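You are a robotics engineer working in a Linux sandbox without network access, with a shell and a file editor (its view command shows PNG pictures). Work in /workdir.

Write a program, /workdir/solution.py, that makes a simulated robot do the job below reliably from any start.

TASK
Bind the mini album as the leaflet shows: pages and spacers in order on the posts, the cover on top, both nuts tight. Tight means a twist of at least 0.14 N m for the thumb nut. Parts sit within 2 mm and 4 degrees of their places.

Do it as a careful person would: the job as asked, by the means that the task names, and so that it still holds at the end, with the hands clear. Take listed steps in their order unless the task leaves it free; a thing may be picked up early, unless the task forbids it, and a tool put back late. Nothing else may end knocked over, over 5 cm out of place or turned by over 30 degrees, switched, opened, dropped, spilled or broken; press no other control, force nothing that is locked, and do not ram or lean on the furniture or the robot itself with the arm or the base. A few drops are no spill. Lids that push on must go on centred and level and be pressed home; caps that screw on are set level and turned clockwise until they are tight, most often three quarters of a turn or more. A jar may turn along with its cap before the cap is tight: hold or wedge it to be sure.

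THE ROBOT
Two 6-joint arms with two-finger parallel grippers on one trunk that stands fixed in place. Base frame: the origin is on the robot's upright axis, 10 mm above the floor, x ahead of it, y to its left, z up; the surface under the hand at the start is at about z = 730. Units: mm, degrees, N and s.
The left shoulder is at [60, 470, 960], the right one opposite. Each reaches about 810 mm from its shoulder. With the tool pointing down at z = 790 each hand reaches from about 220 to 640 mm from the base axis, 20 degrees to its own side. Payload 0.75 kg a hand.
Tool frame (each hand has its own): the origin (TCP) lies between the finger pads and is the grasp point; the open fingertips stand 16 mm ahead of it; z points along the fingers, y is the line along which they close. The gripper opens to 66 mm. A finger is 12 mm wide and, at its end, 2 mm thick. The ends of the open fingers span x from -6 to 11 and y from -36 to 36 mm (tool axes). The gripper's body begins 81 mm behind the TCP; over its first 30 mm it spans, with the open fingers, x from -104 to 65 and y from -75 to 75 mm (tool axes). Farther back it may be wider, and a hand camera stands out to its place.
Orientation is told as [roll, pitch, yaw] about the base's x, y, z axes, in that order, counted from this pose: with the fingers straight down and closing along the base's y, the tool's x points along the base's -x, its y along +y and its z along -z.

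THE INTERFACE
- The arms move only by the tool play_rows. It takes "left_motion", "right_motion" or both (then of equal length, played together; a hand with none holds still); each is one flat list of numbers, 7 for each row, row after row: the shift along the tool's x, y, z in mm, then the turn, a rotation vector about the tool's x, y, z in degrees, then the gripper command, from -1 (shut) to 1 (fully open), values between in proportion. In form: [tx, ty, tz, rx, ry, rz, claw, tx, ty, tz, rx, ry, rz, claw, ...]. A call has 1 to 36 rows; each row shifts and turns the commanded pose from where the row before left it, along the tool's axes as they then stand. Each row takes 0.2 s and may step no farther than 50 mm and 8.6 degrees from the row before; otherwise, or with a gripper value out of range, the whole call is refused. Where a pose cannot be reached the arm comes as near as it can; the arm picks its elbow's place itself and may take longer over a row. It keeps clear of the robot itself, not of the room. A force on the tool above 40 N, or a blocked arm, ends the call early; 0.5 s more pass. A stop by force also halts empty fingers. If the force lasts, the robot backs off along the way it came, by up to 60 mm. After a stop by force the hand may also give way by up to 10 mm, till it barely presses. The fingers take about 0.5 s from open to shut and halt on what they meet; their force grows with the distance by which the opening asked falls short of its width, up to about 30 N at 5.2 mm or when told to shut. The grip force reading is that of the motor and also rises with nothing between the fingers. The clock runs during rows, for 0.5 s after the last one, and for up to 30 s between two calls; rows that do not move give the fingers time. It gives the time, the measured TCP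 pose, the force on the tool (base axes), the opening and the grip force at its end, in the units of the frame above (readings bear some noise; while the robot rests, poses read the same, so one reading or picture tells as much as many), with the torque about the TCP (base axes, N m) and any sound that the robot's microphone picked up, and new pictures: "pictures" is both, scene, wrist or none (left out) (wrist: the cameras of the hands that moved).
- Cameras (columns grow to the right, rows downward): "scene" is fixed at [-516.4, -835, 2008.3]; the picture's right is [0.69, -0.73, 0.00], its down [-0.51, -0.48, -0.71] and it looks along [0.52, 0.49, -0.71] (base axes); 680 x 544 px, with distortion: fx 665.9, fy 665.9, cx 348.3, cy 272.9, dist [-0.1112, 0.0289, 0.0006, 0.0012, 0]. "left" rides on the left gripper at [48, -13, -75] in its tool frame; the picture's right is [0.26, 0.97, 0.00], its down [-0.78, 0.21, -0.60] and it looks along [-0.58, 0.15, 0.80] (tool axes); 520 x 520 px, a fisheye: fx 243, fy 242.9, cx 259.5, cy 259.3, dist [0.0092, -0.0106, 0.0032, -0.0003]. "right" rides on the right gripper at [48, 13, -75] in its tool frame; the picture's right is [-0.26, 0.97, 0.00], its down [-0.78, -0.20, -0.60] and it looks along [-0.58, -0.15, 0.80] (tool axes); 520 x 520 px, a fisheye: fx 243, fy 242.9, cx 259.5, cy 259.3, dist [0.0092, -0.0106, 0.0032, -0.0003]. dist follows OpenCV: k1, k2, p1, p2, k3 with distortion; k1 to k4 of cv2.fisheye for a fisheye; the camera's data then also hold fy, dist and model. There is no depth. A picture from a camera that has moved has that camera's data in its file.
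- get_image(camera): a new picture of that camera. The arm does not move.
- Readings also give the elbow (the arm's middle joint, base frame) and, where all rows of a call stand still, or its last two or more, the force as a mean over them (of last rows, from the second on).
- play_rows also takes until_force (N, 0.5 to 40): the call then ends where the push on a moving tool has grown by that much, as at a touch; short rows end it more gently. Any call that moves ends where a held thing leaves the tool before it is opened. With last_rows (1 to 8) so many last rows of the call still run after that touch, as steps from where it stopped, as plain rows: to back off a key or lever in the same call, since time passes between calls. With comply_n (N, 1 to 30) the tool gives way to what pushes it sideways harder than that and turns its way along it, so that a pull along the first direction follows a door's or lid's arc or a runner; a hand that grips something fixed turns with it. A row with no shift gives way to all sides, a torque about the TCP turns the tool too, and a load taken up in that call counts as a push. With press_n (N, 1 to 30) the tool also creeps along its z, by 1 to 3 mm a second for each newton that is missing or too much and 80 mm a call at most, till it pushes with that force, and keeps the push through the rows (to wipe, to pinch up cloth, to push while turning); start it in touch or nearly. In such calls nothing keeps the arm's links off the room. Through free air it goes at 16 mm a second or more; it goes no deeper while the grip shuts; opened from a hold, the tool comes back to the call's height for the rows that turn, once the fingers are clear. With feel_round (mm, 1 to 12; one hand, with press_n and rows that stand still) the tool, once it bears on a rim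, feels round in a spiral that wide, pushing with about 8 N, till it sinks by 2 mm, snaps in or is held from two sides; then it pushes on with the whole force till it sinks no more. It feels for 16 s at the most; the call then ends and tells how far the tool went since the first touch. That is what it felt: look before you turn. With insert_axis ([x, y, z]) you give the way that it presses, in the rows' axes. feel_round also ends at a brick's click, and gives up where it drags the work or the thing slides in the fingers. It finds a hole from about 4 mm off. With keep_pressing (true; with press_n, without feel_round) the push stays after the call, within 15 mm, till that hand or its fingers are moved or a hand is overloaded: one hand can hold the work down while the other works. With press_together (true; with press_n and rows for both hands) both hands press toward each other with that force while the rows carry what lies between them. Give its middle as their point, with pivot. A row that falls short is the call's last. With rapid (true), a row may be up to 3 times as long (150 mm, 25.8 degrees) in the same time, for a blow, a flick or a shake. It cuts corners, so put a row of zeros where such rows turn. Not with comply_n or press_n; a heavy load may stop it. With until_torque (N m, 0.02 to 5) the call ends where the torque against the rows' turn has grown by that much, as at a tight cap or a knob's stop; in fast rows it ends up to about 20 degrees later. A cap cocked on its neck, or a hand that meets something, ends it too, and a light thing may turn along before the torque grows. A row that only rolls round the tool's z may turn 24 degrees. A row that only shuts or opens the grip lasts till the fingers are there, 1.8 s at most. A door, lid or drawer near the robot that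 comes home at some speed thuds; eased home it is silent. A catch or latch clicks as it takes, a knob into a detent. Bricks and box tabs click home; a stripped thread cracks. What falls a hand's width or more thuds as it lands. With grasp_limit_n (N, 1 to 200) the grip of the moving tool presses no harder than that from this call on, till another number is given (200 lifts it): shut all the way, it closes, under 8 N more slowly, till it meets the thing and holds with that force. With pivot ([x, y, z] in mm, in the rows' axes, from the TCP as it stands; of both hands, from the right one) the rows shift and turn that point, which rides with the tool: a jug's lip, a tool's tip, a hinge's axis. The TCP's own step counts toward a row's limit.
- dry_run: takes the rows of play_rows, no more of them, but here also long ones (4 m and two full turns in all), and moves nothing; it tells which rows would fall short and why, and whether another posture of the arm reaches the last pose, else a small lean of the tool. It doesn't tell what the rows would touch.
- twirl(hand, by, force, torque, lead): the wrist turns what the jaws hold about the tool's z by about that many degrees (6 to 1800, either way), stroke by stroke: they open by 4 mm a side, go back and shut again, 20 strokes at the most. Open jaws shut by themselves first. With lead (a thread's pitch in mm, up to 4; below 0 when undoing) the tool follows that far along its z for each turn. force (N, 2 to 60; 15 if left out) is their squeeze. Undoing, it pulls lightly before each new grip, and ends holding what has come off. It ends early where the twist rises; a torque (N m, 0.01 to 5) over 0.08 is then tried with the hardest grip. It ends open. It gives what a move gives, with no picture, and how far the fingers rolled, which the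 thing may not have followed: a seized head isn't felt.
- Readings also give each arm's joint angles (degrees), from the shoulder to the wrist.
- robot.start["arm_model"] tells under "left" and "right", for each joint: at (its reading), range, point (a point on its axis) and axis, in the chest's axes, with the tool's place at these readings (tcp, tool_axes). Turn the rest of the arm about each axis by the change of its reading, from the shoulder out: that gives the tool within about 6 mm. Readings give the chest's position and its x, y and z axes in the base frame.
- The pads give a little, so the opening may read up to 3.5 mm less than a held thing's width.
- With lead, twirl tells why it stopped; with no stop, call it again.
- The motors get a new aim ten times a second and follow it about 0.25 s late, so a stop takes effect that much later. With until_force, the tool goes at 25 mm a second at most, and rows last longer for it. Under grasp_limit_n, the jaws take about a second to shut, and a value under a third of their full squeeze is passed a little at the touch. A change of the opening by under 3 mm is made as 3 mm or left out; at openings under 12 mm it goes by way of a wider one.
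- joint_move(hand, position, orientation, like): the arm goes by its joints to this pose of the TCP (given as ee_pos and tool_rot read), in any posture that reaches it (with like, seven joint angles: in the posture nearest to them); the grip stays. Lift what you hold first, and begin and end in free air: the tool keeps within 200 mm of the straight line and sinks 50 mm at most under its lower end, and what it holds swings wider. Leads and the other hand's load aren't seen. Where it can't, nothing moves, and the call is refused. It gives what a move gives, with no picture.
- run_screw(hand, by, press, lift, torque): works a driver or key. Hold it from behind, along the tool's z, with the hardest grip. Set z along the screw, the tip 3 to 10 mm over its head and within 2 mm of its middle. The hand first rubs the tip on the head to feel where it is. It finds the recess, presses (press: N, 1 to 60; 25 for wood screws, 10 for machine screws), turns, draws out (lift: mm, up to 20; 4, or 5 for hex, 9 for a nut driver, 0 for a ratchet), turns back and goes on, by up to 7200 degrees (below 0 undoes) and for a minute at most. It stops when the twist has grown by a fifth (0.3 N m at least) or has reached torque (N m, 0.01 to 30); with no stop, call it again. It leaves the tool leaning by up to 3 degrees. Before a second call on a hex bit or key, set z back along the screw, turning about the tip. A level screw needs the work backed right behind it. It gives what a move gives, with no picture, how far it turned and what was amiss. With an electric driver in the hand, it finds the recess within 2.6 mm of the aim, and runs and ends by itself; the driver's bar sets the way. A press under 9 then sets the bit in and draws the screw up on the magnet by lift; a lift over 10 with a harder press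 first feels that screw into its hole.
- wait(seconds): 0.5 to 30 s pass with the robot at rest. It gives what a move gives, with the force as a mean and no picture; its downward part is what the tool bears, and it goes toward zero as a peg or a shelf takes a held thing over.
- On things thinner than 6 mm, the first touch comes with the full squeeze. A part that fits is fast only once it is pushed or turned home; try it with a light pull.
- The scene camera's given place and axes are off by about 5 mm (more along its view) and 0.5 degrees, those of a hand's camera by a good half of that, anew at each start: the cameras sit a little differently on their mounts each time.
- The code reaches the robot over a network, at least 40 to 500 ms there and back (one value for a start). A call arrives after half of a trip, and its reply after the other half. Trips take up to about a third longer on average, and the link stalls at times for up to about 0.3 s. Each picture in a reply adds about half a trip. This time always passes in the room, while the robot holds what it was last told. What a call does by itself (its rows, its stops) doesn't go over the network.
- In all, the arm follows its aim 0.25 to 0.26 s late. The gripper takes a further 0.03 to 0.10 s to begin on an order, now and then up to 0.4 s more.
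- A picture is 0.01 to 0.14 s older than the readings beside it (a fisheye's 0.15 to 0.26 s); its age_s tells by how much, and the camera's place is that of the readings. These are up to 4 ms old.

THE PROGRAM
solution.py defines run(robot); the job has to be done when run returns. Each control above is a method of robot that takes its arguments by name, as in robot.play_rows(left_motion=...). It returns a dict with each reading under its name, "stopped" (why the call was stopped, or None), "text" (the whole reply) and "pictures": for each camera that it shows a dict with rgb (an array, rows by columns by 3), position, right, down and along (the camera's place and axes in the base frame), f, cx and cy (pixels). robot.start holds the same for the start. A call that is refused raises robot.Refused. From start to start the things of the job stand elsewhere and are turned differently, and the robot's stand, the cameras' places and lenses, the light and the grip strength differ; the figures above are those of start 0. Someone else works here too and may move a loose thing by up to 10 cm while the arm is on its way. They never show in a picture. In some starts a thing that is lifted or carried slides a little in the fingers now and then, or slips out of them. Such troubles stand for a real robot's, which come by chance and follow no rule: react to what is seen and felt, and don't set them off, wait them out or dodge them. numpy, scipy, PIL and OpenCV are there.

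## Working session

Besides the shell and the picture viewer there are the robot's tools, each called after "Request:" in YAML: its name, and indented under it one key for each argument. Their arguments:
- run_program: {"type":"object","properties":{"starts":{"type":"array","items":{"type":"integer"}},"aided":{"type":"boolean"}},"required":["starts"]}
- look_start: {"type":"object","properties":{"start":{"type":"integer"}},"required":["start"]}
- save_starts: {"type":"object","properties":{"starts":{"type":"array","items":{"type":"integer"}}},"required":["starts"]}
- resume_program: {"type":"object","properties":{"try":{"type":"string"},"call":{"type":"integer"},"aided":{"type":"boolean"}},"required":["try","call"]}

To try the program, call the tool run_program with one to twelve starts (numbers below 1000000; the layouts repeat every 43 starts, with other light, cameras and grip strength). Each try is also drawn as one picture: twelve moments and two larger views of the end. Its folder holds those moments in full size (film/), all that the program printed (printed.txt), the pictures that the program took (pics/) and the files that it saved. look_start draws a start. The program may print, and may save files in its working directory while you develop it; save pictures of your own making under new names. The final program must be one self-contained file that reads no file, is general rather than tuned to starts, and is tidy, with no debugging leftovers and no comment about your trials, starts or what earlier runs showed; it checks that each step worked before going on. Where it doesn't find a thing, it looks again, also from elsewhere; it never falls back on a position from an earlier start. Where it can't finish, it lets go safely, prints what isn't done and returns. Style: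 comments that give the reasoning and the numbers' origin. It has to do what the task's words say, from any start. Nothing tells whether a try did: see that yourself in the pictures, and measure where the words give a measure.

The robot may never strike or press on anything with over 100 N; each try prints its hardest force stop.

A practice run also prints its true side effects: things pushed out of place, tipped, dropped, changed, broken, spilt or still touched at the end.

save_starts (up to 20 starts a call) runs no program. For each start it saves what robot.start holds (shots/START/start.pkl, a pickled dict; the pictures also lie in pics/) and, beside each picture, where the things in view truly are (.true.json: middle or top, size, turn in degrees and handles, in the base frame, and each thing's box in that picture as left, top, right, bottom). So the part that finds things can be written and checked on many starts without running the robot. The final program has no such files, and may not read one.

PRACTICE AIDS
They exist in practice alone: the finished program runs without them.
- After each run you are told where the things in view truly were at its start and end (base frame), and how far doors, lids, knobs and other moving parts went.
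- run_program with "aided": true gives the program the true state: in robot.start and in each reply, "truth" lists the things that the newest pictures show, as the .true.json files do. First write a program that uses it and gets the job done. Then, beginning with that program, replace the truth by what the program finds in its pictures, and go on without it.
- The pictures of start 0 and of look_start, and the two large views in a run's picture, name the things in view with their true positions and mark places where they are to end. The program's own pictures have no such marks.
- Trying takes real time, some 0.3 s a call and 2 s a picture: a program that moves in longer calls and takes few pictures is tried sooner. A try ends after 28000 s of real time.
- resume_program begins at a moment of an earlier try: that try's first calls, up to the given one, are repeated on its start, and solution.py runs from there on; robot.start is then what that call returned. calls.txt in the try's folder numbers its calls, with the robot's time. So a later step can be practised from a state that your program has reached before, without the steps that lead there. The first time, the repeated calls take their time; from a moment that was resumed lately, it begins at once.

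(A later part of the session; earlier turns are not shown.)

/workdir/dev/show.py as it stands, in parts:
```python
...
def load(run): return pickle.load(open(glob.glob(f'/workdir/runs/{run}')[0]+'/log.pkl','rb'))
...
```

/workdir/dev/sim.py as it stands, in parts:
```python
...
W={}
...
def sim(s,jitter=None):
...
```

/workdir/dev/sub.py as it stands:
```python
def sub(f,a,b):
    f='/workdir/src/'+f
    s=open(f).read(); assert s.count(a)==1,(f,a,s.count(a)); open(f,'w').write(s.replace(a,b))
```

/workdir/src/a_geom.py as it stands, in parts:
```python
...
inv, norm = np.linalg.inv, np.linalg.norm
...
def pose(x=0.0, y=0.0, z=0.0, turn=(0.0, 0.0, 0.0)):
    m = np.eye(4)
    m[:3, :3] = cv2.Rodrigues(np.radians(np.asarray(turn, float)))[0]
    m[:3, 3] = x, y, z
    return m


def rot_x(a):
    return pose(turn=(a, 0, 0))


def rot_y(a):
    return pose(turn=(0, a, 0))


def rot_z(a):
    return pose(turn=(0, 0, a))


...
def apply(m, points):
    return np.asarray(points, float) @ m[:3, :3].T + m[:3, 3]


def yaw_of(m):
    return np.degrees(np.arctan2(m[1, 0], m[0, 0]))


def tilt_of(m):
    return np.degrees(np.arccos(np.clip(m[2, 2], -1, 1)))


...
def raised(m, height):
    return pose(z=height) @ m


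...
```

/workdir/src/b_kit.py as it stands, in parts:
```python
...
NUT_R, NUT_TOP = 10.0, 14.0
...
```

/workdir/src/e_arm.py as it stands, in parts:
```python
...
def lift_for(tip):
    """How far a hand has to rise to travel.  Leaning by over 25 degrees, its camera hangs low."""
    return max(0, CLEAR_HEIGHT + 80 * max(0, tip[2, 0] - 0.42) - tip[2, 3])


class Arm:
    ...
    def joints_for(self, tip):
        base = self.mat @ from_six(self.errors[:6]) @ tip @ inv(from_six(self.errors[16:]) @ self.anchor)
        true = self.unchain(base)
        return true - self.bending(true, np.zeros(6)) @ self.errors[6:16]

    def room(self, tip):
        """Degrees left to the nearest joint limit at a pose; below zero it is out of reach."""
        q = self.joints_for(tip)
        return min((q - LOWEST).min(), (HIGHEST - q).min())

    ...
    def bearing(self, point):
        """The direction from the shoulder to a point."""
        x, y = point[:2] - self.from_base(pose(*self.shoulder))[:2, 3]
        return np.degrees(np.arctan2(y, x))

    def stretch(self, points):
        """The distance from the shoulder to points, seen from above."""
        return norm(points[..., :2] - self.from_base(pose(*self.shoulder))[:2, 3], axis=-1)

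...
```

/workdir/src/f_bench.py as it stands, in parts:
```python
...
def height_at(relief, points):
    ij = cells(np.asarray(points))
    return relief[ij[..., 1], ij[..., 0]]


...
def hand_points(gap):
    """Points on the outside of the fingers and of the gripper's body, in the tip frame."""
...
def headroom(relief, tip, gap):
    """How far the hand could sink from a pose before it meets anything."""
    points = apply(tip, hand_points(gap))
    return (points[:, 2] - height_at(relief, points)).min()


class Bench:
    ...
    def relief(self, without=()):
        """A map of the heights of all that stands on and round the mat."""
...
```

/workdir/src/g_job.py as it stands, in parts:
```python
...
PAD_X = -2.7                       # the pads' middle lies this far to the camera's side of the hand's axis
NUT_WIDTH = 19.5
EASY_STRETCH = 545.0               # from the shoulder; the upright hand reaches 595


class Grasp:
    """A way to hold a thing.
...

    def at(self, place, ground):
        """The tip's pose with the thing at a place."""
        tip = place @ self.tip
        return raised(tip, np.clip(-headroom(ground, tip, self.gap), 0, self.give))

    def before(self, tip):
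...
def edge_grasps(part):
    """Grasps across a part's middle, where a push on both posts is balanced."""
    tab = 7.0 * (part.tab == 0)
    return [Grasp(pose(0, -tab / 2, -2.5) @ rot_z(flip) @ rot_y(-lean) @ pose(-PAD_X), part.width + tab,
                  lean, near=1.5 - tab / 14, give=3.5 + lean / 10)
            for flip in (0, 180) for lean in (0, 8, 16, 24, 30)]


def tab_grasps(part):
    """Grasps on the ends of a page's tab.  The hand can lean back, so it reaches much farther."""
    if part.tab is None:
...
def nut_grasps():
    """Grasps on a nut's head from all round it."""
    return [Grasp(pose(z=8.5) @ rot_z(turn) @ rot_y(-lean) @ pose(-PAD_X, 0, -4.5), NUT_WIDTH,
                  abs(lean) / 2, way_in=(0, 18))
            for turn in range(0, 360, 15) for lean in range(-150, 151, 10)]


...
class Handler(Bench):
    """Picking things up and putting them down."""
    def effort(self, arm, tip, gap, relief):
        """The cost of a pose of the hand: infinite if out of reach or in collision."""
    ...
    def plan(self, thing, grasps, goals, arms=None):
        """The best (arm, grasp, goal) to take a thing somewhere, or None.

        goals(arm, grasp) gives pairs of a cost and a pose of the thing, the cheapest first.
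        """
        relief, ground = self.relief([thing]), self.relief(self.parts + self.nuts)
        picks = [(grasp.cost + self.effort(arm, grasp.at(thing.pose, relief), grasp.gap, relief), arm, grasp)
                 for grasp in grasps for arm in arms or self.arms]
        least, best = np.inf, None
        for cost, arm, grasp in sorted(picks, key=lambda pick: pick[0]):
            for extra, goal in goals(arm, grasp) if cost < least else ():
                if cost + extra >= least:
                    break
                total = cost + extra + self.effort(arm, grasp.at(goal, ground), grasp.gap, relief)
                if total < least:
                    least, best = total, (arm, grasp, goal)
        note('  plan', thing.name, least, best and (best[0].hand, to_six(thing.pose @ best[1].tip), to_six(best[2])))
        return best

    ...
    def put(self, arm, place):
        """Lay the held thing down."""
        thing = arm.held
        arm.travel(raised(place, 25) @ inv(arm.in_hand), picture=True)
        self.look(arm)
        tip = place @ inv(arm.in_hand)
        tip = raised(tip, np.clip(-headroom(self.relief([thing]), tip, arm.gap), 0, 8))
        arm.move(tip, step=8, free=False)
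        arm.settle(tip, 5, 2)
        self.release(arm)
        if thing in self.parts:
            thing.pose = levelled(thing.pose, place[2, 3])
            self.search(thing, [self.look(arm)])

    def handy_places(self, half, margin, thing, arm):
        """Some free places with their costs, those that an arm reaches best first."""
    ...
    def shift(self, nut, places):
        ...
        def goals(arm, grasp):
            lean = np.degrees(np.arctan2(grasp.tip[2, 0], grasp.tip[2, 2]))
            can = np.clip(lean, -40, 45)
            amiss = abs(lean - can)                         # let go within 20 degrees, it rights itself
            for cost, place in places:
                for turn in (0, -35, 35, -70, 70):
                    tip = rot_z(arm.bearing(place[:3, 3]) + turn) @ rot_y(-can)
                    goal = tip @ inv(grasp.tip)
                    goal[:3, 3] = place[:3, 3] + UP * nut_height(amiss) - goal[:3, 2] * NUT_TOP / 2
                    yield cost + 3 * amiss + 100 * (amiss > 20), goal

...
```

```bash
cd /workdir/dev && sed -i 's/near<45/near<25/' sim.py && cat > z1.py <<'E'
from sim import *
s=int(sys.argv[1]);print(sim(s));job=W['job'];part=job.parts[len(job.layers)];arm=min(job.arms,key=lambda a:a.stretch(part.pose[:3,3]))
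rel=job.relief([part])
for g in edge_grasps(part)+tab_grasps(part):
    t=g.at(part.pose,rel);P=apply(t,hand_points(g.gap));h=P[:,2]-height_at(rel,P)
    print(g.width,round(tilt_of(t)),round(yaw_of(t)),t[:3,3],'head',h.min().round(1),hand_points(g.gap)[h.argmin()],P[h.argmin()],arm.joints_for(t),round(arm.room(t)),round(arm.room(raised(t,lift_for(t)))),job.effort(arm,t,g.gap,rel))
pl=job.handy_places(part.half+[0,5],(4,8),part,arm);print([(round(c),p[:3,3]) for c,p in pl])
E
python z1.py 4; python z1.py 22
```

```text
 4 FAIL the blue page is out of reach add_layer>bring_layer>relay bac:l16 c14 p5 0s
50.0 0 0 [207.7 110.    5.5] head 5.5 [-8. 33.  0.] [199.7 143.    5.5] [ 29.7  78.6  11.2   0.   90.2 105.7] -12 -7 inf
50.0 8 0 [207.7 110.    5.9] head 4.8 [-8. 33.  0.] [199.8 143.    4.8] [ 32.4  78.7  11.2  -7.6  92.6 108.2] -12 -8 inf
50.0 16 0 [207.6 110.    6.2] head 4.0 [-8. 33.  0.] [199.9 143.    4. ] [ 34.9  79.3  11.2 -15.   95.2 110.3] -13 -8 inf
50.0 24 0 [207.5 110.    6.6] head 3.3 [-8. 33.  0.] [200.2 143.    3.3] [ 37.3  80.2  11.2 -22.2  98.  112. ] -14 -9 inf
50.0 30 0 [207.3 110.    6.8] head 2.8 [-8. 33.  0.] [200.4 143.    2.9] [ 39.   81.   11.2 -27.4 100.2 113. ] -15 -10 inf
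50.0 0 180 [202.3 110.    5.5] head 5.5 [-8. 33.  0.] [210.3  77.    5.5] [ 30.1  78.6  11.2  -0.   90.2 -73.9] -12 -7 inf
50.0 8 180 [202.3 110.    5.9] head 4.8 [-8. 33.  0.] [210.2  77.    4.8] [ 27.4  71.   26.8   7.9  80.4 -77.8] -4 -1 inf
50.0 16 180 [202.4 110.    6.2] head 4.0 [-8. 33.  0.] [210.1  77.    4. ] [ 24.6  68.1  33.8  16.2  75.6 -83.1] -2 2 inf
50.0 24 180 [202.5 110.    6.6] head 3.3 [-8. 33.  0.] [209.8  77.    3.3] [ 21.9  67.1  37.7  24.9  73.2 -89. ] -1 4 inf
50.0 30 180 [202.7 110.    6.8] head 2.8 [-8. 33.  0.] [209.6  77.    2.9] [ 19.9  67.3  39.4  31.4  72.6 -93.5] -1 4 inf
40.0 30 90 [255.7  82.8   8. ] head 1.0 [ 2. 28.  0.] [227.7  84.5   9. ] [ 28.5  42.2  91.2 -22.9  18.7  34.4] 7 13 9.99379014498665
40.0 36 90 [255.7  82.9   7.8] head 1.0 [ 2. 28.  0.] [227.7  84.5   9. ] [ 29.1  41.5  96.2 -50.8  11.4  62.5] -1 5 inf
40.0 42 90 [255.7  83.    7.7] head 1.0 [ 2. 28.  0.] [227.7  84.5   9. ] [  29.7   41.5  100.4 -105.1   10.8  117.1] -1 0 inf
40.0 48 90 [255.7  83.2   7.5] head 1.0 [ 2. 28.  0.] [227.7  84.5   9. ] [  30.3   42.3  103.8 -136.4   17.6  148.8] 6 1 19.926559093237717
[(9, array([ 36., -52.,   0.])), (34, array([  8., -52.,   0.])), (74, array([-20., -52.,   0.])), (189, array([12., 44.,  8.])), (232, array([-12.,  52.,   8.])), (238, array([12., 72.,  8.]))]
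22 FAIL the blue page is out of reach add_layer>bring_layer>relay bac:r0 c13 p5 0s
50.0 0 0 [207.7 110.    5.5] head 5.5 [-8. 33.  0.] [199.7 143.    5.5] [27.5 78.3 11.2  0.  90.4 87.5] -12 -8 inf
50.0 8 0 [207.7 110.    5.9] head 4.8 [-8. 33.  0.] [199.8 143.    4.8] [30.  78.5 11.2 -8.  90.3 89.9] -12 -8 inf
50.0 16 0 [207.6 110.    6.2] head 4.0 [-8. 33.  0.] [199.9 143.    4. ] [ 32.4  79.   11.2 -16.   90.5  92.4] -12 -8 inf
50.0 24 0 [207.5 110.    6.6] head 3.3 [-8. 33.  0.] [200.2 143.    3.3] [ 34.8  79.8  11.2 -23.9  91.   94.8] -13 -9 inf
50.0 30 0 [207.3 110.    6.8] head 2.8 [-8. 33.  0.] [200.4 143.    2.9] [ 36.4  80.6  11.2 -29.8  91.6  96.5] -14 -10 inf
50.0 0 180 [202.3 110.    5.5] head 5.5 [-8. 33.  0.] [210.3  77.    5.5] [ 27.9  78.3  11.2  -0.   90.4 -92.1] -12 -8 inf
50.0 8 180 [202.3 110.    5.9] head 4.8 [-8. 33.  0.] [210.2  77.    4.8] [ 25.5  78.5  11.2   8.   90.9 -94.5] -12 -8 inf
50.0 16 180 [202.4 110.    6.2] head 4.0 [-8. 33.  0.] [210.1  77.    4. ] [ 23.   79.   11.2  15.9  91.7 -96.7] -12 -8 inf
50.0 24 180 [202.5 110.    6.6] head 3.3 [-8. 33.  0.] [209.8  77.    3.3] [ 20.7  79.8  11.2  23.7  92.8 -98.9] -13 -9 inf
50.0 30 180 [202.7 110.    6.8] head 2.8 [-8. 33.  0.] [209.6  77.    2.9] [  19.1   80.6   11.2   29.5   93.8 -100.3] -14 -10 inf
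40.0 30 90 [255.7  82.8   8. ] head 1.0 [ 2. 28.  0.] [227.7  84.5   9. ] [ 22.   59.6  54.3   6.7  36.5 -12.3] 7 12 8.71414445569433
40.0 36 90 [255.7  82.9   7.8] head 1.0 [ 2. 28.  0.] [227.7  84.5   9. ] [ 21.7  56.8  62.8  11.5  25.1 -17.1] 10 16 6.143898479918937
40.0 42 90 [255.7  83.    7.7] head 1.0 [ 2. 28.  0.] [227.7  84.5   9. ] [ 21.5  55.2  69.4  22.8  14.8 -28.5] 3 9 13.590842325880583
40.0 48 90 [255.7  83.2   7.5] head 1.0 [ 2. 28.  0.] [227.7  84.5   9. ] [ 21.2  54.6  74.6  64.1   7.3 -69.9] -5 0 inf
[(6, array([ 176., -112.,    0.])), (6, array([ 148., -112.,    0.])), (6, array([ 120., -112.,    0.])), (6, array([  92., -112.,    0.])), (10, array([  68., -120.,    0.])), (13, array([ 204., -112.,    0.])), (24, array([ 12., -56.,   0.])), (43, array([-16., -56.,   0.])), (90, array([-36., -40.,   0.])), (226, array([12., 44.,  8.])), (256, array([-12.,  52.,   8.])), (283, array([12., 72.,  8.]))]
```

```bash
cd /workdir/dev && cat > z1.py <<'E'
from sim import *
s=int(sys.argv[1]);print(sim(s));job=W['job'];part=job.parts[len(job.layers)];arm=min(job.arms,key=lambda a:a.stretch(part.pose[:3,3]))
rel=job.relief([part]);ground=job.relief(job.parts+job.nuts)
pl=job.handy_places(part.half+[0,5],(4,8),part,arm);print('back',job.back.pose[:3,3])
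for c,p in pl[:2]+pl[-4:-1]:
  for g in tab_grasps(part)[::3]:
    t=g.at(p,ground);P=apply(t,hand_points(g.gap));h=P[:,2]-height_at(rel,P)
    print(p[:3,3],round(tilt_of(t)),'head',h.min().round(1),hand_points(g.gap)[h.argmin()],P[h.argmin()],arm.joints_for(t),round(arm.room(t)),round(arm.room(raised(t,lift_for(t)))),job.effort(arm,t,g.gap,rel))
E
python z1.py 4; python z1.py 22
```

```text
 4 FAIL the blue page is out of reach add_layer>bring_layer>relay bac:l16 c14 p5 0s
back [ -19.3 -116.6    0. ]
[ 36. -52.   0.] 30 head -2.0 [-8. 28.  0.] [ 58.7 -86.2  -2. ] [ 58.8  35.6 107.3 -55.8  25.2  93.8] 13 19 inf
[ 36. -52.   0.] 48 head -8.0 [-65.  30. 200.] [  56.7 -271.    87. ] [  64.5   39.1  114.5 -102.3   35.9  144.1] 24 23 inf
[  8. -52.   0.] 30 head -2.0 [-8. 28.  0.] [ 30.7 -86.2  -2. ] [ 61.5  38.  102.  -51.1  28.3  90.9] 16 22 inf
[  8. -52.   0.] 48 head -8.0 [-65.  30. 200.] [  28.7 -271.    87. ] [ 67.1  41.  109.2 -95.2  36.6 138.2] 25 25 inf
[-20. -52.   0.] 30 head -2.0 [-8. 28.  0.] [  2.7 -86.2  -2. ] [ 63.9  40.6  96.3 -47.   31.5  88.3] 20 25 inf
[-20. -52.   0.] 48 head -8.0 [-65.   0. 200.] [  30.7 -271.    87. ] [ 69.4  43.3 103.4 -88.6  37.7 132.4] 23 27 inf
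[12. 44.  8.] 30 head -2.0 [-8. 28.  0.] [34.7  9.8  6. ] [ 52.9  46.1  82.5 -35.9  32.4  66.4] 20 25 inf
[12. 44.  8.] 48 head -4.4 [-8. 28.  0.] [34.7 11.8  3.6] [ 57.   46.4  93.3 -87.9  30.5 119.6] 18 20 inf
[-12.  52.   8.] 30 head -2.0 [-8. 28.  0.] [10.7 17.8  6. ] [ 54.4  49.6  75.3 -33.3  36.2  64.3] 17 23 inf
[-12.  52.   8.] 48 head -4.4 [-8. 28.  0.] [10.7 19.8  3.6] [ 58.5  49.3  86.7 -80.8  31.8 112.6] 17 22 inf
22 FAIL the blue page is out of reach add_layer>bring_layer>relay bac:r0 c13 p5 0s
back [-100.1 -120.6    0. ]
[ 176. -112.    0.] 30 head -2.0 [-8. 28.  0.] [ 198.7 -146.2   -2. ] [  21.6   28.3  122.9  102.9    4.3 -110.2] -8 -2 inf
[ 176. -112.    0.] 48 head -4.4 [-8. 28.  0.] [ 198.7 -144.2   -4.4] [  20.1   32.7  132.7  166.7   33.7 -175.5] -8 2 inf
[ 148. -112.    0.] 30 head -2.0 [-8. 28.  0.] [ 170.7 -146.2   -2. ] [  26.4   28.1  123.5  130.5    2.4 -133.7] -10 -3 inf
[ 148. -112.    0.] 48 head -4.4 [-8. 28.  0.] [ 170.7 -144.2   -4.4] [  25.7   32.5  133.4  174.3   34.  -178.1] -10 -6 inf
[-36. -40.   0.] 30 head -2.0 [-8. 28.  0.] [-13.3 -74.2  -2. ] [ 51.8  39.4  98.1 -37.4  17.8  55.1] 6 12 inf
[-36. -40.   0.] 48 head -4.4 [-8. 28.  0.] [-13.3 -72.2  -4.4] [  54.6   40.5  109.3 -128.7   23.3  148.2] 11 7 inf
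[12. 44.  8.] 30 head -2.0 [-8. 28.  0.] [34.7  9.8  6. ] [ 43.1  47.8  78.2 -15.4  25.4  25.3] 13 19 inf
[12. 44.  8.] 48 head -4.4 [-8. 28.  0.] [34.7 11.8  3.6] [  44.6   46.2   92.9 -119.2   12.4  129.7] 0 -1 inf
[-12.  52.   8.] 30 head -2.0 [-8. 28.  0.] [10.7 17.8  6. ] [ 45.5  50.1  73.4 -16.4  28.4  28. ] 16 22 inf
[-12.  52.   8.] 48 head -4.4 [-8. 28.  0.] [10.7 19.8  3.6] [  47.2   48.    88.7 -104.8   13.1  116.9] 1 2 inf
```

```bash
cd /workdir/dev && python - <<'E'
from sub import sub
sub('g_job.py','''    def at(self, place, ground):
        """The tip's pose with the thing at a place."""
        tip = place @ self.tip
        return raised(tip, np.clip(-headroom(ground, tip, self.gap), 0, self.give))
''','''    def at(self, place, ground, drop=0.0):
        """The tip's pose with the thing at a place, or as much as `drop` above it."""
        tip = place @ self.tip
        return raised(tip, np.clip(-headroom(ground, tip, self.gap), 0, max(self.give, drop)))
''')
sub('g_job.py','grasp.at(goal, ground), grasp.gap','grasp.at(goal, ground, DROP), grasp.gap')
sub('g_job.py','tip, arm.gap), 0, 8))','tip, arm.gap), 0, DROP))')
sub('g_job.py','NUT_WIDTH = 19.5\n','NUT_WIDTH = 19.5\nDROP = 6.0                         # fingertips that reach below a thing keep it this far off the floor\n')
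E
export OMP_NUM_THREADS=1; python sim.py | cut -c1-200
```

```text
 0 ok bac:r0 blu:r0 fir:r0 yel:l0 sec:l0 gre:l0 fro:r0 thu:r12 ->0 thu:l0 thu:r0 c243 p86 2s
      right examine>close_views>view_from>travel>move hand -4 [  86.5 -108.9   58.8] held 99 other 365
      examine 2 views
 1 ok bac:r16 blu:r0 fir:r0 yel:l0 sec:l0 gre:l8 fro:r0 thu:l30 ->0 thu:l0 thu:r0 c249 p87 2s
 2 ok bac:r16 blu:r0 fir:r0 yel:l0 sec:l0 gre:l0 fro:r0 thu:l0 thu:r0 c231 p80 2s
 3 ok thu:r0 ->0 bac:l8 blu:r0 fir:r0 yel:l0 sec:l0 gre:l0 fro:r0 thu:r0 ->0 thu:l0 thu:r0 c265 p94 3s
 4 ok bac:l16 blu:r30T blu:l16 fir:r0 yel:l0 sec:l0 gre:l0 fro:r0 thu:r10 ->0 thu:l0 thu:r0 c260 p92 4s
 5 FAIL a nut is out of reach add_nut>fetch_nut>shift thu:r0 ->0 bac:r0 blu:r0 fir:r0 yel:l0 sec:l0 gre:l0 fro:r0 c115 p51 2s
 6 FAIL a nut is out of reach add_nut>fetch_nut>shift bac:l0 blu:r8 fir:r8 yel:l0 sec:l0 gre:l0 fro:r8 c102 p44 1s
 7 ok thu:l0 ->0 bac:r0 blu:r0 fir:r0 yel:l0 sec:l0 gre:l0 fro:r0 thu:l0 thu:r0 c249 p87 2s
 8 ok thu:l0 ->0 bac:l0 blu:r0 fir:r0 yel:l0 sec:l0 gre:l0 fro:r0 thu:l0 thu:l30 ->0 thu:r0 c265 p94 3s
 9 ok bac:r8 blu:r0 fir:r0 yel:l0 sec:l0 gre:l0 fro:r0 thu:l37 ->15 thu:l0 thu:r20 ->0 thu:r0 c261 p93 3s
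      examine 2 views
      right fetch_nut>shift>pick>pick>move hand -4 [120.7 210.4  -4. ] held 99 other 441
10 ok thu:r0 ->0 bac:l0 blu:r0 fir:r0 yel:l0 sec:l0 gre:l0 fro:r0 thu:l0 thu:r0 c248 p86 2s
      examine 2 views
11 ok thu:r0 ->0 bac:l0 blu:r30T blu:l0 fir:r0 yel:l0 sec:l0 gre:l0 fro:r16 thu:l10 ->0 thu:l0 thu:r0 c275 p99 3s
12 ok bac:l0 blu:r16 fir:r0 yel:l0 sec:l0 gre:l0 fro:r0 thu:l20 ->0 thu:l0 thu:r50 ->5 thu:r0 c263 p93 2s
      examine 2 views
13 ok bac:r16 blu:r0 fir:r0 yel:l0 sec:l0 gre:l0 fro:r0 thu:r40 ->0 thu:l0 thu:r0 c248 p87 2s
14 FAIL a nut is out of reach add_nut>fetch_nut>shift bac:l16 blu:r0 fir:r0 yel:l0 sec:l0 gre:l0 fro:r0 thu:l0 c169 p63 2s
15 ok thu:r0 ->0 thu:r0 ->0 bac:l8 blu:r30T blu:l0 fir:r0 yel:l0 sec:l0 gre:l0 fro:r0 thu:r10 ->0 thu:l0 thu:r0 c291 p106 8s
16 ok thu:l0 ->0 bac:l0 blu:r30T blu:r0 fir:r0 yel:l0 sec:l0 gre:l0 fro:r0 thu:l0 thu:l10 ->0 thu:r0 c271 p99 5s
17 ok bac:l0 blu:r0 fir:r0 yel:l16 sec:l0 gre:l30T gre:r0 fro:r0 thu:r30 ->0 thu:l0 thu:r0 c259 p92 3s
18 FAIL a nut is out of reach add_nut>fetch_nut>shift bac:r8 blu:r0 fir:r0 yel:l8 sec:l0 gre:l30T gre:r0 fro:r0 c108 p48 1s
      examine 2 views
19 ok bac:l0 blu:r30 fir:r0 yel:l0 sec:l0 gre:l0 fro:r0 thu:l0 thu:l30 ->0 thu:r0 c249 p87 2s
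20 ok bac:r24 blu:r0 fir:r0 yel:l0 sec:l0 gre:l16 fro:r0 thu:l0 thu:r40 ->0 thu:r0 c247 p87 2s
21 ok bac:r16 blu:r0 fir:r0 yel:l0 sec:l0 gre:l0 fro:r0 thu:l20 ->0 thu:l0 thu:r0 c248 p87 4s
22 FAIL the front cover is out of reach add_layer>bring_layer>relay bac:r0 blu:r30T blu:r0 fir:r0 yel:l0 sec:l0 gre:l0 c89 p40 1s
23 ok thu:l10 ->0 bac:r0 blu:r0 fir:r0 yel:l0 sec:l0 gre:l16 fro:r0 thu:l0 thu:r0 c249 p87 2s
24 ok thu:l0 ->0 bac:r16 blu:r0 fir:r0 yel:l0 sec:l0 gre:l0 fro:r0 thu:l0 thu:r0 c250 p87 2s
25 FAIL the blue page is out of reach add_layer>bring_layer>relay thu:l0 ->0 thu:l0 ->0 bac:l0 c44 p19 1s
26 ok thu:l0 ->0 bac:r0 blu:r0 fir:r0 yel:l0 sec:l0 gre:l30T gre:r0 fro:r0 thu:l0 thu:r0 c259 p92 2s
27 ok thu:l0 ->0 bac:l0 blu:r0 fir:r0 yel:l0 sec:l0 gre:l16 fro:r0 thu:l0 thu:r10 ->0 thu:r0 c265 p94 3s
28 ok thu:r0 ->0 bac:l24 blu:r0 fir:r0 yel:l0 sec:l0 gre:l0 fro:r0 thu:l0 thu:r0 c250 p87 2s
29 ok thu:l0 ->0 thu:r0 ->0 bac:r16 blu:r0 fir:r0 yel:l0 sec:l0 gre:l0 fro:r0 thu:l0 thu:r0 c264 p94 3s
```

```bash
cd /workdir/dev && cat > z2.py <<'E'
from sim import *
_plan=Handler.plan
def plan(s,thing,grasps,goals,arms=None):
    W['last']=(thing,grasps,goals);return _plan(s,thing,grasps,goals,arms)
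Handler.plan=plan
for s in map(int,sys.argv[1:]):
    print(sim(s)[:60]);job=W['job'];thing,grasps,goals=W['last'];rel=job.relief([thing]);out=[]
    print(' thing',thing.pose[:3,3],thing.pose[:3,2],[int(a.stretch(thing.pose[:3,3])) for a in job.arms],'back',job.back.pose[:3,3])
    for arm in job.arms:
      for g in grasps:
        t=g.at(thing.pose,rel)
        if tilt_of(t)>75: continue
        P=apply(t,hand_points(g.gap));h=P[:,2]-height_at(rel,P);room=min(arm.room(t),arm.room(raised(t,lift_for(t)))+2)
        out.append((max(0,-room)+max(0,-h.min()-.5)+max(0,tilt_of(t)-56)/3,f"{arm.hand} w{g.width} tilt {tilt_of(t):.0f} yaw {yaw_of(t):.0f} head {h.min():.1f} {hand_points(g.gap)[h.argmin()]} {P[h.argmin()]} q {arm.joints_for(t).round()} room {room:.0f}"))
    out.sort();print('  feasible',sum(o[0]==0 for o in out))
    for o in out[:4]: print('  ',round(o[0],1),o[1])
E
python z2.py 5 6 14 18 22 25
```

```text
 5 FAIL a nut is out of reach add_nut>fetch_nut>shift thu:r0
 thing [-174.3  192.1    5. ] [ 0. -0. -1.] [665, 781] back [ -67.6 -126.8    0. ]
  feasible 0
   0.2 left w19.5 tilt 30 yaw -113 head -0.7 [  2.  -17.8   0. ] [-191.3  197.4   -9.7] q [  37.   60.   56.   -9.   35. -163.] room 5
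   0.2 left w19.5 tilt 30 yaw -98 head -0.7 [  2.  -18.8   0. ] [-193.1  193.    -9.7] q [  39.   62.   51.  -21.   42. -139.] room 4
   0.4 left w19.5 tilt 30 yaw -128 head -0.7 [  2.  -17.8   0. ] [-189.4  201.7   -9.7] q [ 34.  60.  56.   7.  34. 168.] room -0
   0.5 left w19.5 tilt 40 yaw -83 head -1.0 [  2.  -17.8   0. ] [-191.8  189.3  -10. ] q [  44.   64.   52.  -44.   43. -105.] room 2
 6 FAIL a nut is out of reach add_nut>fetch_nut>shift bac:l0
 thing [-199.2  180.7   -0.6] [-1.  -0.2  0.1] [565, 909] back [  20.9 -109.2    0. ]
  feasible 0
   8.1 left w19.5 tilt 13 yaw -168 head -8.6 [ 2.  19.8  0. ] [-207.5  159.9   -8.6] q [ 20.  48.  75.  -0.  44. 114.] room 18
   8.1 left w19.5 tilt 13 yaw 14 head -8.6 [  2.  -19.8   0. ] [-199.2  161.8   -8.6] q [ 24.  52.  68. -13.  53. -54.] room 15
   8.2 left w19.5 tilt 13 yaw 12 head -8.7 [ -8.  -19.8   0. ] [-208.1  159.8   -8.7] q [ 20.  49.  74.  -1.  44. -65.] room 18
   8.2 left w19.5 tilt 13 yaw -166 head -8.7 [-8.  19.8  0. ] [-198.6  161.9   -8.7] q [ 23.  51.  69. -13.  53. 126.] room 15
14 FAIL a nut is out of reach add_nut>fetch_nut>shift bac:l1
 thing [ -9.8 205.8  -9. ] [0. 0. 1.] [727, 791] back [  59.8 -126.7    0. ]
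  feasible 0
   0.3 left w19.5 tilt 50 yaw 67 head 1.5 [-8.  17.8  0. ] [-26.1 212.8  -7.5] q [ 38.  67.  49. -31.  17.  37.] room -0
   4.9 left w19.5 tilt 40 yaw -113 head 2.0 [ 2.  17.8  0. ] [  6.3 198.1  -7. ] q [  37.   71.   35.  -12.   35. -161.] room -5
   5.1 left w19.5 tilt 50 yaw 82 head 1.5 [-8.  17.8  0. ] [-27.3 208.3  -7.5] q [ 41.  72.  39. -46.  32.  62.] room -5
   6.4 left w19.5 tilt 40 yaw 67 head 1.6 [-8.  17.8  0. ] [-26.6 211.7  -7.4] q [ 37.  73.  31. -12.  37.  18.] room -6
18 FAIL a nut is out of reach add_nut>fetch_nut>shift bac:r8
 thing [-62.2 204.9  -9. ] [0. 0. 1.] [839, 714] back [-102.8 -124.6    0. ]
  feasible 0
   1.4 right w19.5 tilt 50 yaw 127 head 1.5 [-8.  17.8  0. ] [-76.5 194.3  -7.5] q [ 32.  65.  55. -28.  11.  32.] room -1
   1.7 right w19.5 tilt 50 yaw 112 head 1.5 [-8.  17.8  0. ] [-78.7 198.3  -7.5] q [ 36.  68.  49. -53.  25.  67.] room -2
   1.8 right w19.5 tilt 40 yaw -53 head 2.0 [ 2.  17.8  0. ] [-47.6 215.   -7. ] q [  32.   68.   45.   -9.   28. -168.] room -2
   2.6 right w19.5 tilt 40 yaw 127 head 1.6 [-8.  17.8  0. ] [-75.7 193.3  -7.4] q [32. 69. 42. -8. 29. 12.] room -3
22 FAIL the front cover is out of reach add_layer>bring_laye
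 thing [205.  20.   8.] [0. 0. 1.] [852, 603] back [-102.1 -124.1    0. ]
  feasible 0
   6.2 right w50.0 tilt 8 yaw 0 head 4.8 [-8. 33.  0.] [199.8  53.    4.8] q [30. 73. 23. -8. 85. 91.] room -6
   6.6 right w50.0 tilt 0 yaw 180 head 5.5 [-8. 33.  0.] [210.3 -13.    5.5] q [ 28.  73.  22.  -0.  85. -92.] room -7
   6.8 right w50.0 tilt 0 yaw 0 head 5.5 [-8. 33.  0.] [199.7  53.    5.5] q [27. 73. 21.  0. 85. 87.] room -7
   7.5 right w50.0 tilt 16 yaw 0 head 4.0 [-8. 33.  0.] [199.9  53.    4. ] q [ 33.  74.  21. -16.  86.  94.] room -7
25 FAIL the blue page is out of reach add_layer>bring_layer>
 thing [205. 110.   8.] [0. 0. 1.] [713, 659] back [ 127.9 -121.     0. ]
  feasible 4
   0.0 right w40.0 tilt 30 yaw 90 head 1.0 [ 2. 28.  0.] [227.7  84.5   9. ] q [ 44.  49.  73. -29.  36.  55.] room 18
   0.0 right w40.0 tilt 36 yaw 90 head 1.0 [ 2. 28.  0.] [227.7  84.5   9. ] q [ 45.  48.  79. -43.  30.  69.] room 18
   0.0 right w40.0 tilt 42 yaw 90 head 1.0 [ 2. 28.  0.] [227.7  84.5   9. ] q [ 46.  47.  83. -61.  28.  88.] room 16
   0.0 right w40.0 tilt 48 yaw 90 head 1.0 [ 2. 28.  0.] [227.7  84.5   9. ] q [ 47.  48.  86. -81.  28. 108.] room 16
```

```bash
cd /workdir/dev && python - <<'E'
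import pickle
s=pickle.load(open('../shots/2/start.pkl','rb'))
m=s['arm_model']['left'];print([ (j['range']) for j in m['joints']] if 'joints' in m else m)
E
python - <<'E'
from sub import sub
sub('g_job.py','''    """Grasps across a part's middle, where a push on both posts is balanced."""
    tab = 7.0 * (part.tab == 0)
    return [Grasp(pose(0, -tab / 2, -2.5) @ rot_z(flip) @ rot_y(-lean) @ pose(-PAD_X), part.width + tab,
                  lean, near=1.5 - tab / 14, give=3.5 + lean / 10)
            for flip in (0, 180) for lean in (0, 8, 16, 24, 30)]
''','''    """Grasps across a part's middle, where a push on both posts is balanced.

    Leaning adds reach.  Sideways it lifts one fingertip, so the other needs room below the part.
    """
    tab = 7.0 * (part.tab == 0)
    return [Grasp(pose(0, -tab / 2, -2.5 - abs(tip) / 4) @ rot_z(flip) @ rot_x(tip) @ rot_y(-lean) @ pose(-PAD_X),
                  part.width + tab, lean + 4 * abs(tip), near=1.5 - tab / 14, give=3.5 + lean / 10 - abs(tip) / 4)
            for flip in (0, 180) for lean in (0, 8, 16, 24, 30) for tip in (0, -3.5, 3.5, -7, 7)]
''')
sub('g_job.py','''    """Grasps on a nut's head from all round it."""
    return [Grasp(pose(z=8.5) @ rot_z(turn) @ rot_y(-lean) @ pose(-PAD_X, 0, -4.5), NUT_WIDTH,
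                  abs(lean) / 2, way_in=(0, 18))
            for turn in range(0, 360, 15) for lean in range(-150, 151, 10)]
''','''    """Grasps on a nut's head from all round it, and on its two ends for one that lies beside a wall."""
    pads = pose(-PAD_X, 0, -4.5)
    return ([Grasp(pose(z=8.5) @ rot_z(turn) @ rot_y(-lean) @ pads, NUT_WIDTH, abs(lean) / 2, give=2.5, way_in=(0, 18))
             for turn in range(0, 360, 10) for lean in range(-160, 161, 5)]
            + [Grasp(pose(z=NUT_TOP / 2) @ rot_z(turn) @ rot_x(way) @ pads, NUT_TOP, 90, give=2.5, way_in=(0, 18))
               for turn in range(0, 360, 5) for way in (90, -90)])
''')
sub('g_job.py','''            lean = np.degrees(np.arctan2(grasp.tip[2, 0], grasp.tip[2, 2]))
            can = np.clip(lean, -40, 45)
            amiss = abs(lean - can)                         # let go within 20 degrees, it rights itself
            for cost, place in places:
                for turn in (0, -35, 35, -70, 70):
                    tip = rot_z(arm.bearing(place[:3, 3]) + turn) @ rot_y(-can)
                    goal = tip @ inv(grasp.tip)
''','''            stands = min((rot_y(-lean) @ inv(grasp.tip) for lean in sorted(range(-40, 46, 5), key=abs)),
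                         key=lambda m: round(tilt_of(m)))
            amiss = tilt_of(stands)                         # let go within 20 degrees, it rights itself
            for cost, place in places:
                for turn in (0, -35, 35, -70, 70):
                    goal = rot_z(arm.bearing(place[:3, 3]) + turn) @ stands
''')
E
export OMP_NUM_THREADS=1; python sim.py 4 5 6 9 12 14 16 18 19 22 25 26 | cut -c1-200; python z1.py 25
```

```text
{'at': [51.19, 13.39, 0.01, 71.86, -0.07, 95.52, 51.18], 'range': [[-175.0, 175.0], [-104.0, 70.0], [0.0, 0.0], [2.0, 178.0], [-175.0, 175.0], [-105.0, 126.0], [-175.0, 175.0]], 'point': [[60.0, 470.0, -48.0], [60.0, 470.0, 0.0], [60.0, 470.0, 0.0], [139.9, 370.7, 278.0], [264.8, 215.4, 294.6], [327.2, 137.7, 302.9], [326.5, 138.9, 198.2]], 'axis': [[0.0, 0.0, -1.0], [0.7792, 0.6268, 0.0], [0.0, 0.0, 0.0], [0.7792, 0.6268, 0.0], [-0.6246, 0.7765, -0.0828], [0.7792, 0.6268, 0.0011], [0.0075, -0.0111, 0.9999]], 'slides': [False, False, False, False, False, False, False], 'tcp': [325.8, 140.0, 103.2], 'tool_axes': [[-1.0, -0.0008, 0.0067], [-0.0007, 0.9999, 0.0111], [-0.0067, 0.0111, -0.9999]]}
 4 ok bac:l16 blu:r9 fir:r0 yel:l0 sec:l0 gre:l0 fro:r0 thu:r5 ->0 thu:l0 thu:r0 c249 p87 6s
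 5 ok thu:r0 ->0 bac:r0 blu:r0 fir:r0 yel:l0 sec:l0 gre:l0 fro:r0 thu:l55 ->85 thu:l55 ->0 thu:l0 thu:r0 c277 p101 4s
 6 ok bac:l0 blu:r8 fir:r8 yel:l0 sec:l0 gre:l0 fro:r8 thu:l17 ->90 thu:l55 ->0 thu:l0 thu:r20 ->0 thu:r0 c280 p101 4s
 9 ok bac:r8 blu:r0 fir:r0 yel:l0 sec:l0 gre:l0 fro:r0 thu:r32 ->5 thu:l0 thu:r20 ->0 thu:r0 c261 p93 3s
      examine 2 views
      right fetch_nut>shift>pick>pick>move hand -4 [120.7 210.4  -4. ] held 99 other 441
12 ok bac:l0 blu:r16 fir:r0 yel:l0 sec:l0 gre:l0 fro:r0 thu:l20 ->0 thu:l0 thu:r45 ->0 thu:r0 c263 p93 3s
      examine 2 views
14 ok bac:l16 blu:r0 fir:r0 yel:l0 sec:l0 gre:l0 fro:r0 thu:l0 thu:l50 ->5 thu:r0 c249 p87 3s
16 ok thu:l0 ->0 bac:l0 blu:r11 fir:r0 yel:l0 sec:l0 gre:l0 fro:r0 thu:l0 thu:l10 ->0 thu:r0 c261 p94 10s
18 ok bac:r8 blu:r0 fir:r0 yel:l8 sec:l0 gre:l30T gre:r0 fro:r0 thu:r45 ->5 thu:l20 ->0 thu:l0 thu:r18 ->0 thu:r0 c286 p105 7s
      examine 2 views
      right fetch_nut>shift>pick>pick>move hand -45 [-62.5 206.7  -5.8] held 99 other 472
19 ok bac:l0 blu:r30 fir:r0 yel:l0 sec:l0 gre:l0 fro:r0 thu:l0 thu:l30 ->0 thu:r0 c249 p87 3s
22 ok bac:r0 blu:r30T blu:r0 fir:r0 yel:l0 sec:l0 gre:l0 fro:r4 thu:l13 ->15 thu:l0 thu:r0 c258 p92 3s
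25 FAIL the blue page is out of reach add_layer>bring_layer>relay thu:l0 ->0 thu:l0 ->0 bac:l0 c44 p19 2s
26 ok thu:l0 ->0 bac:r0 blu:r0 fir:r0 yel:l0 sec:l0 gre:l16 fro:r0 thu:l0 thu:r0 c249 p87 3s
25 FAIL the blue page is out of reach add_layer>bring_layer>relay thu:l0 ->0 thu:l0 ->0 bac:l0 c44 p19 2s
back [ 127.9 -121.     0. ]
[ -40. -124.    0.] 30 head -22.9 [-65.   0. 100.] [  10.7 -257.5   56.1] [ 79.5  61.9  48.1 -31.9  63.   83.5] 5 10 inf
[ -40. -124.    0.] 48 head -58.9 [-65.   0. 100.] [  10.7 -268.6   20.1] [ 84.5  63.   55.  -55.   61.5 103.2] 4 12 inf
[ -68. -124.    0.] 30 head -22.9 [-65.   0. 100.] [ -17.3 -257.5   56.1] [ 80.4  73.1  25.5 -29.6  73.4  78. ] -7 -2 inf
[ -68. -124.    0.] 48 head -58.9 [-65.   0. 100.] [ -17.3 -268.6   20.1] [ 85.2  71.   38.1 -51.5  67.3  95.8] -5 4 inf
[-12.  52.   8.] 30 head -2.0 [-8. 28.  0.] [10.7 17.8  6. ] [ 63.4  79.3  11.2 -25.2  72.6  58.4] -13 -8 inf
[-12.  52.   8.] 48 head -4.4 [-8. 28.  0.] [10.7 19.8  3.6] [ 67.4  80.2  17.7 -46.1  61.5  73.8] -14 -5 inf
[-144. -124.    0.] 30 head -22.9 [-65.   0. 100.] [ -93.3 -257.5   56.1] [ 82.5  80.   11.2 -29.1  80.8  76.2] -13 -8 inf
[-144. -124.    0.] 48 head -58.9 [-65.   0. 100.] [ -93.3 -268.6   20.1] [ 86.8  83.7  11.2 -48.   77.6  85.5] -17 -10 inf
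[-168. -116.    0.] 30 head -22.9 [-65.   0. 100.] [-117.3 -249.5   56.1] [ 82.4  79.9  11.2 -29.   80.8  76.1] -13 -9 inf
[-168. -116.    0.] 48 head -58.9 [-65.   0. 100.] [-117.3 -260.6   20.1] [ 86.6  83.5  11.2 -48.   77.6  85.2] -17 -10 inf
```

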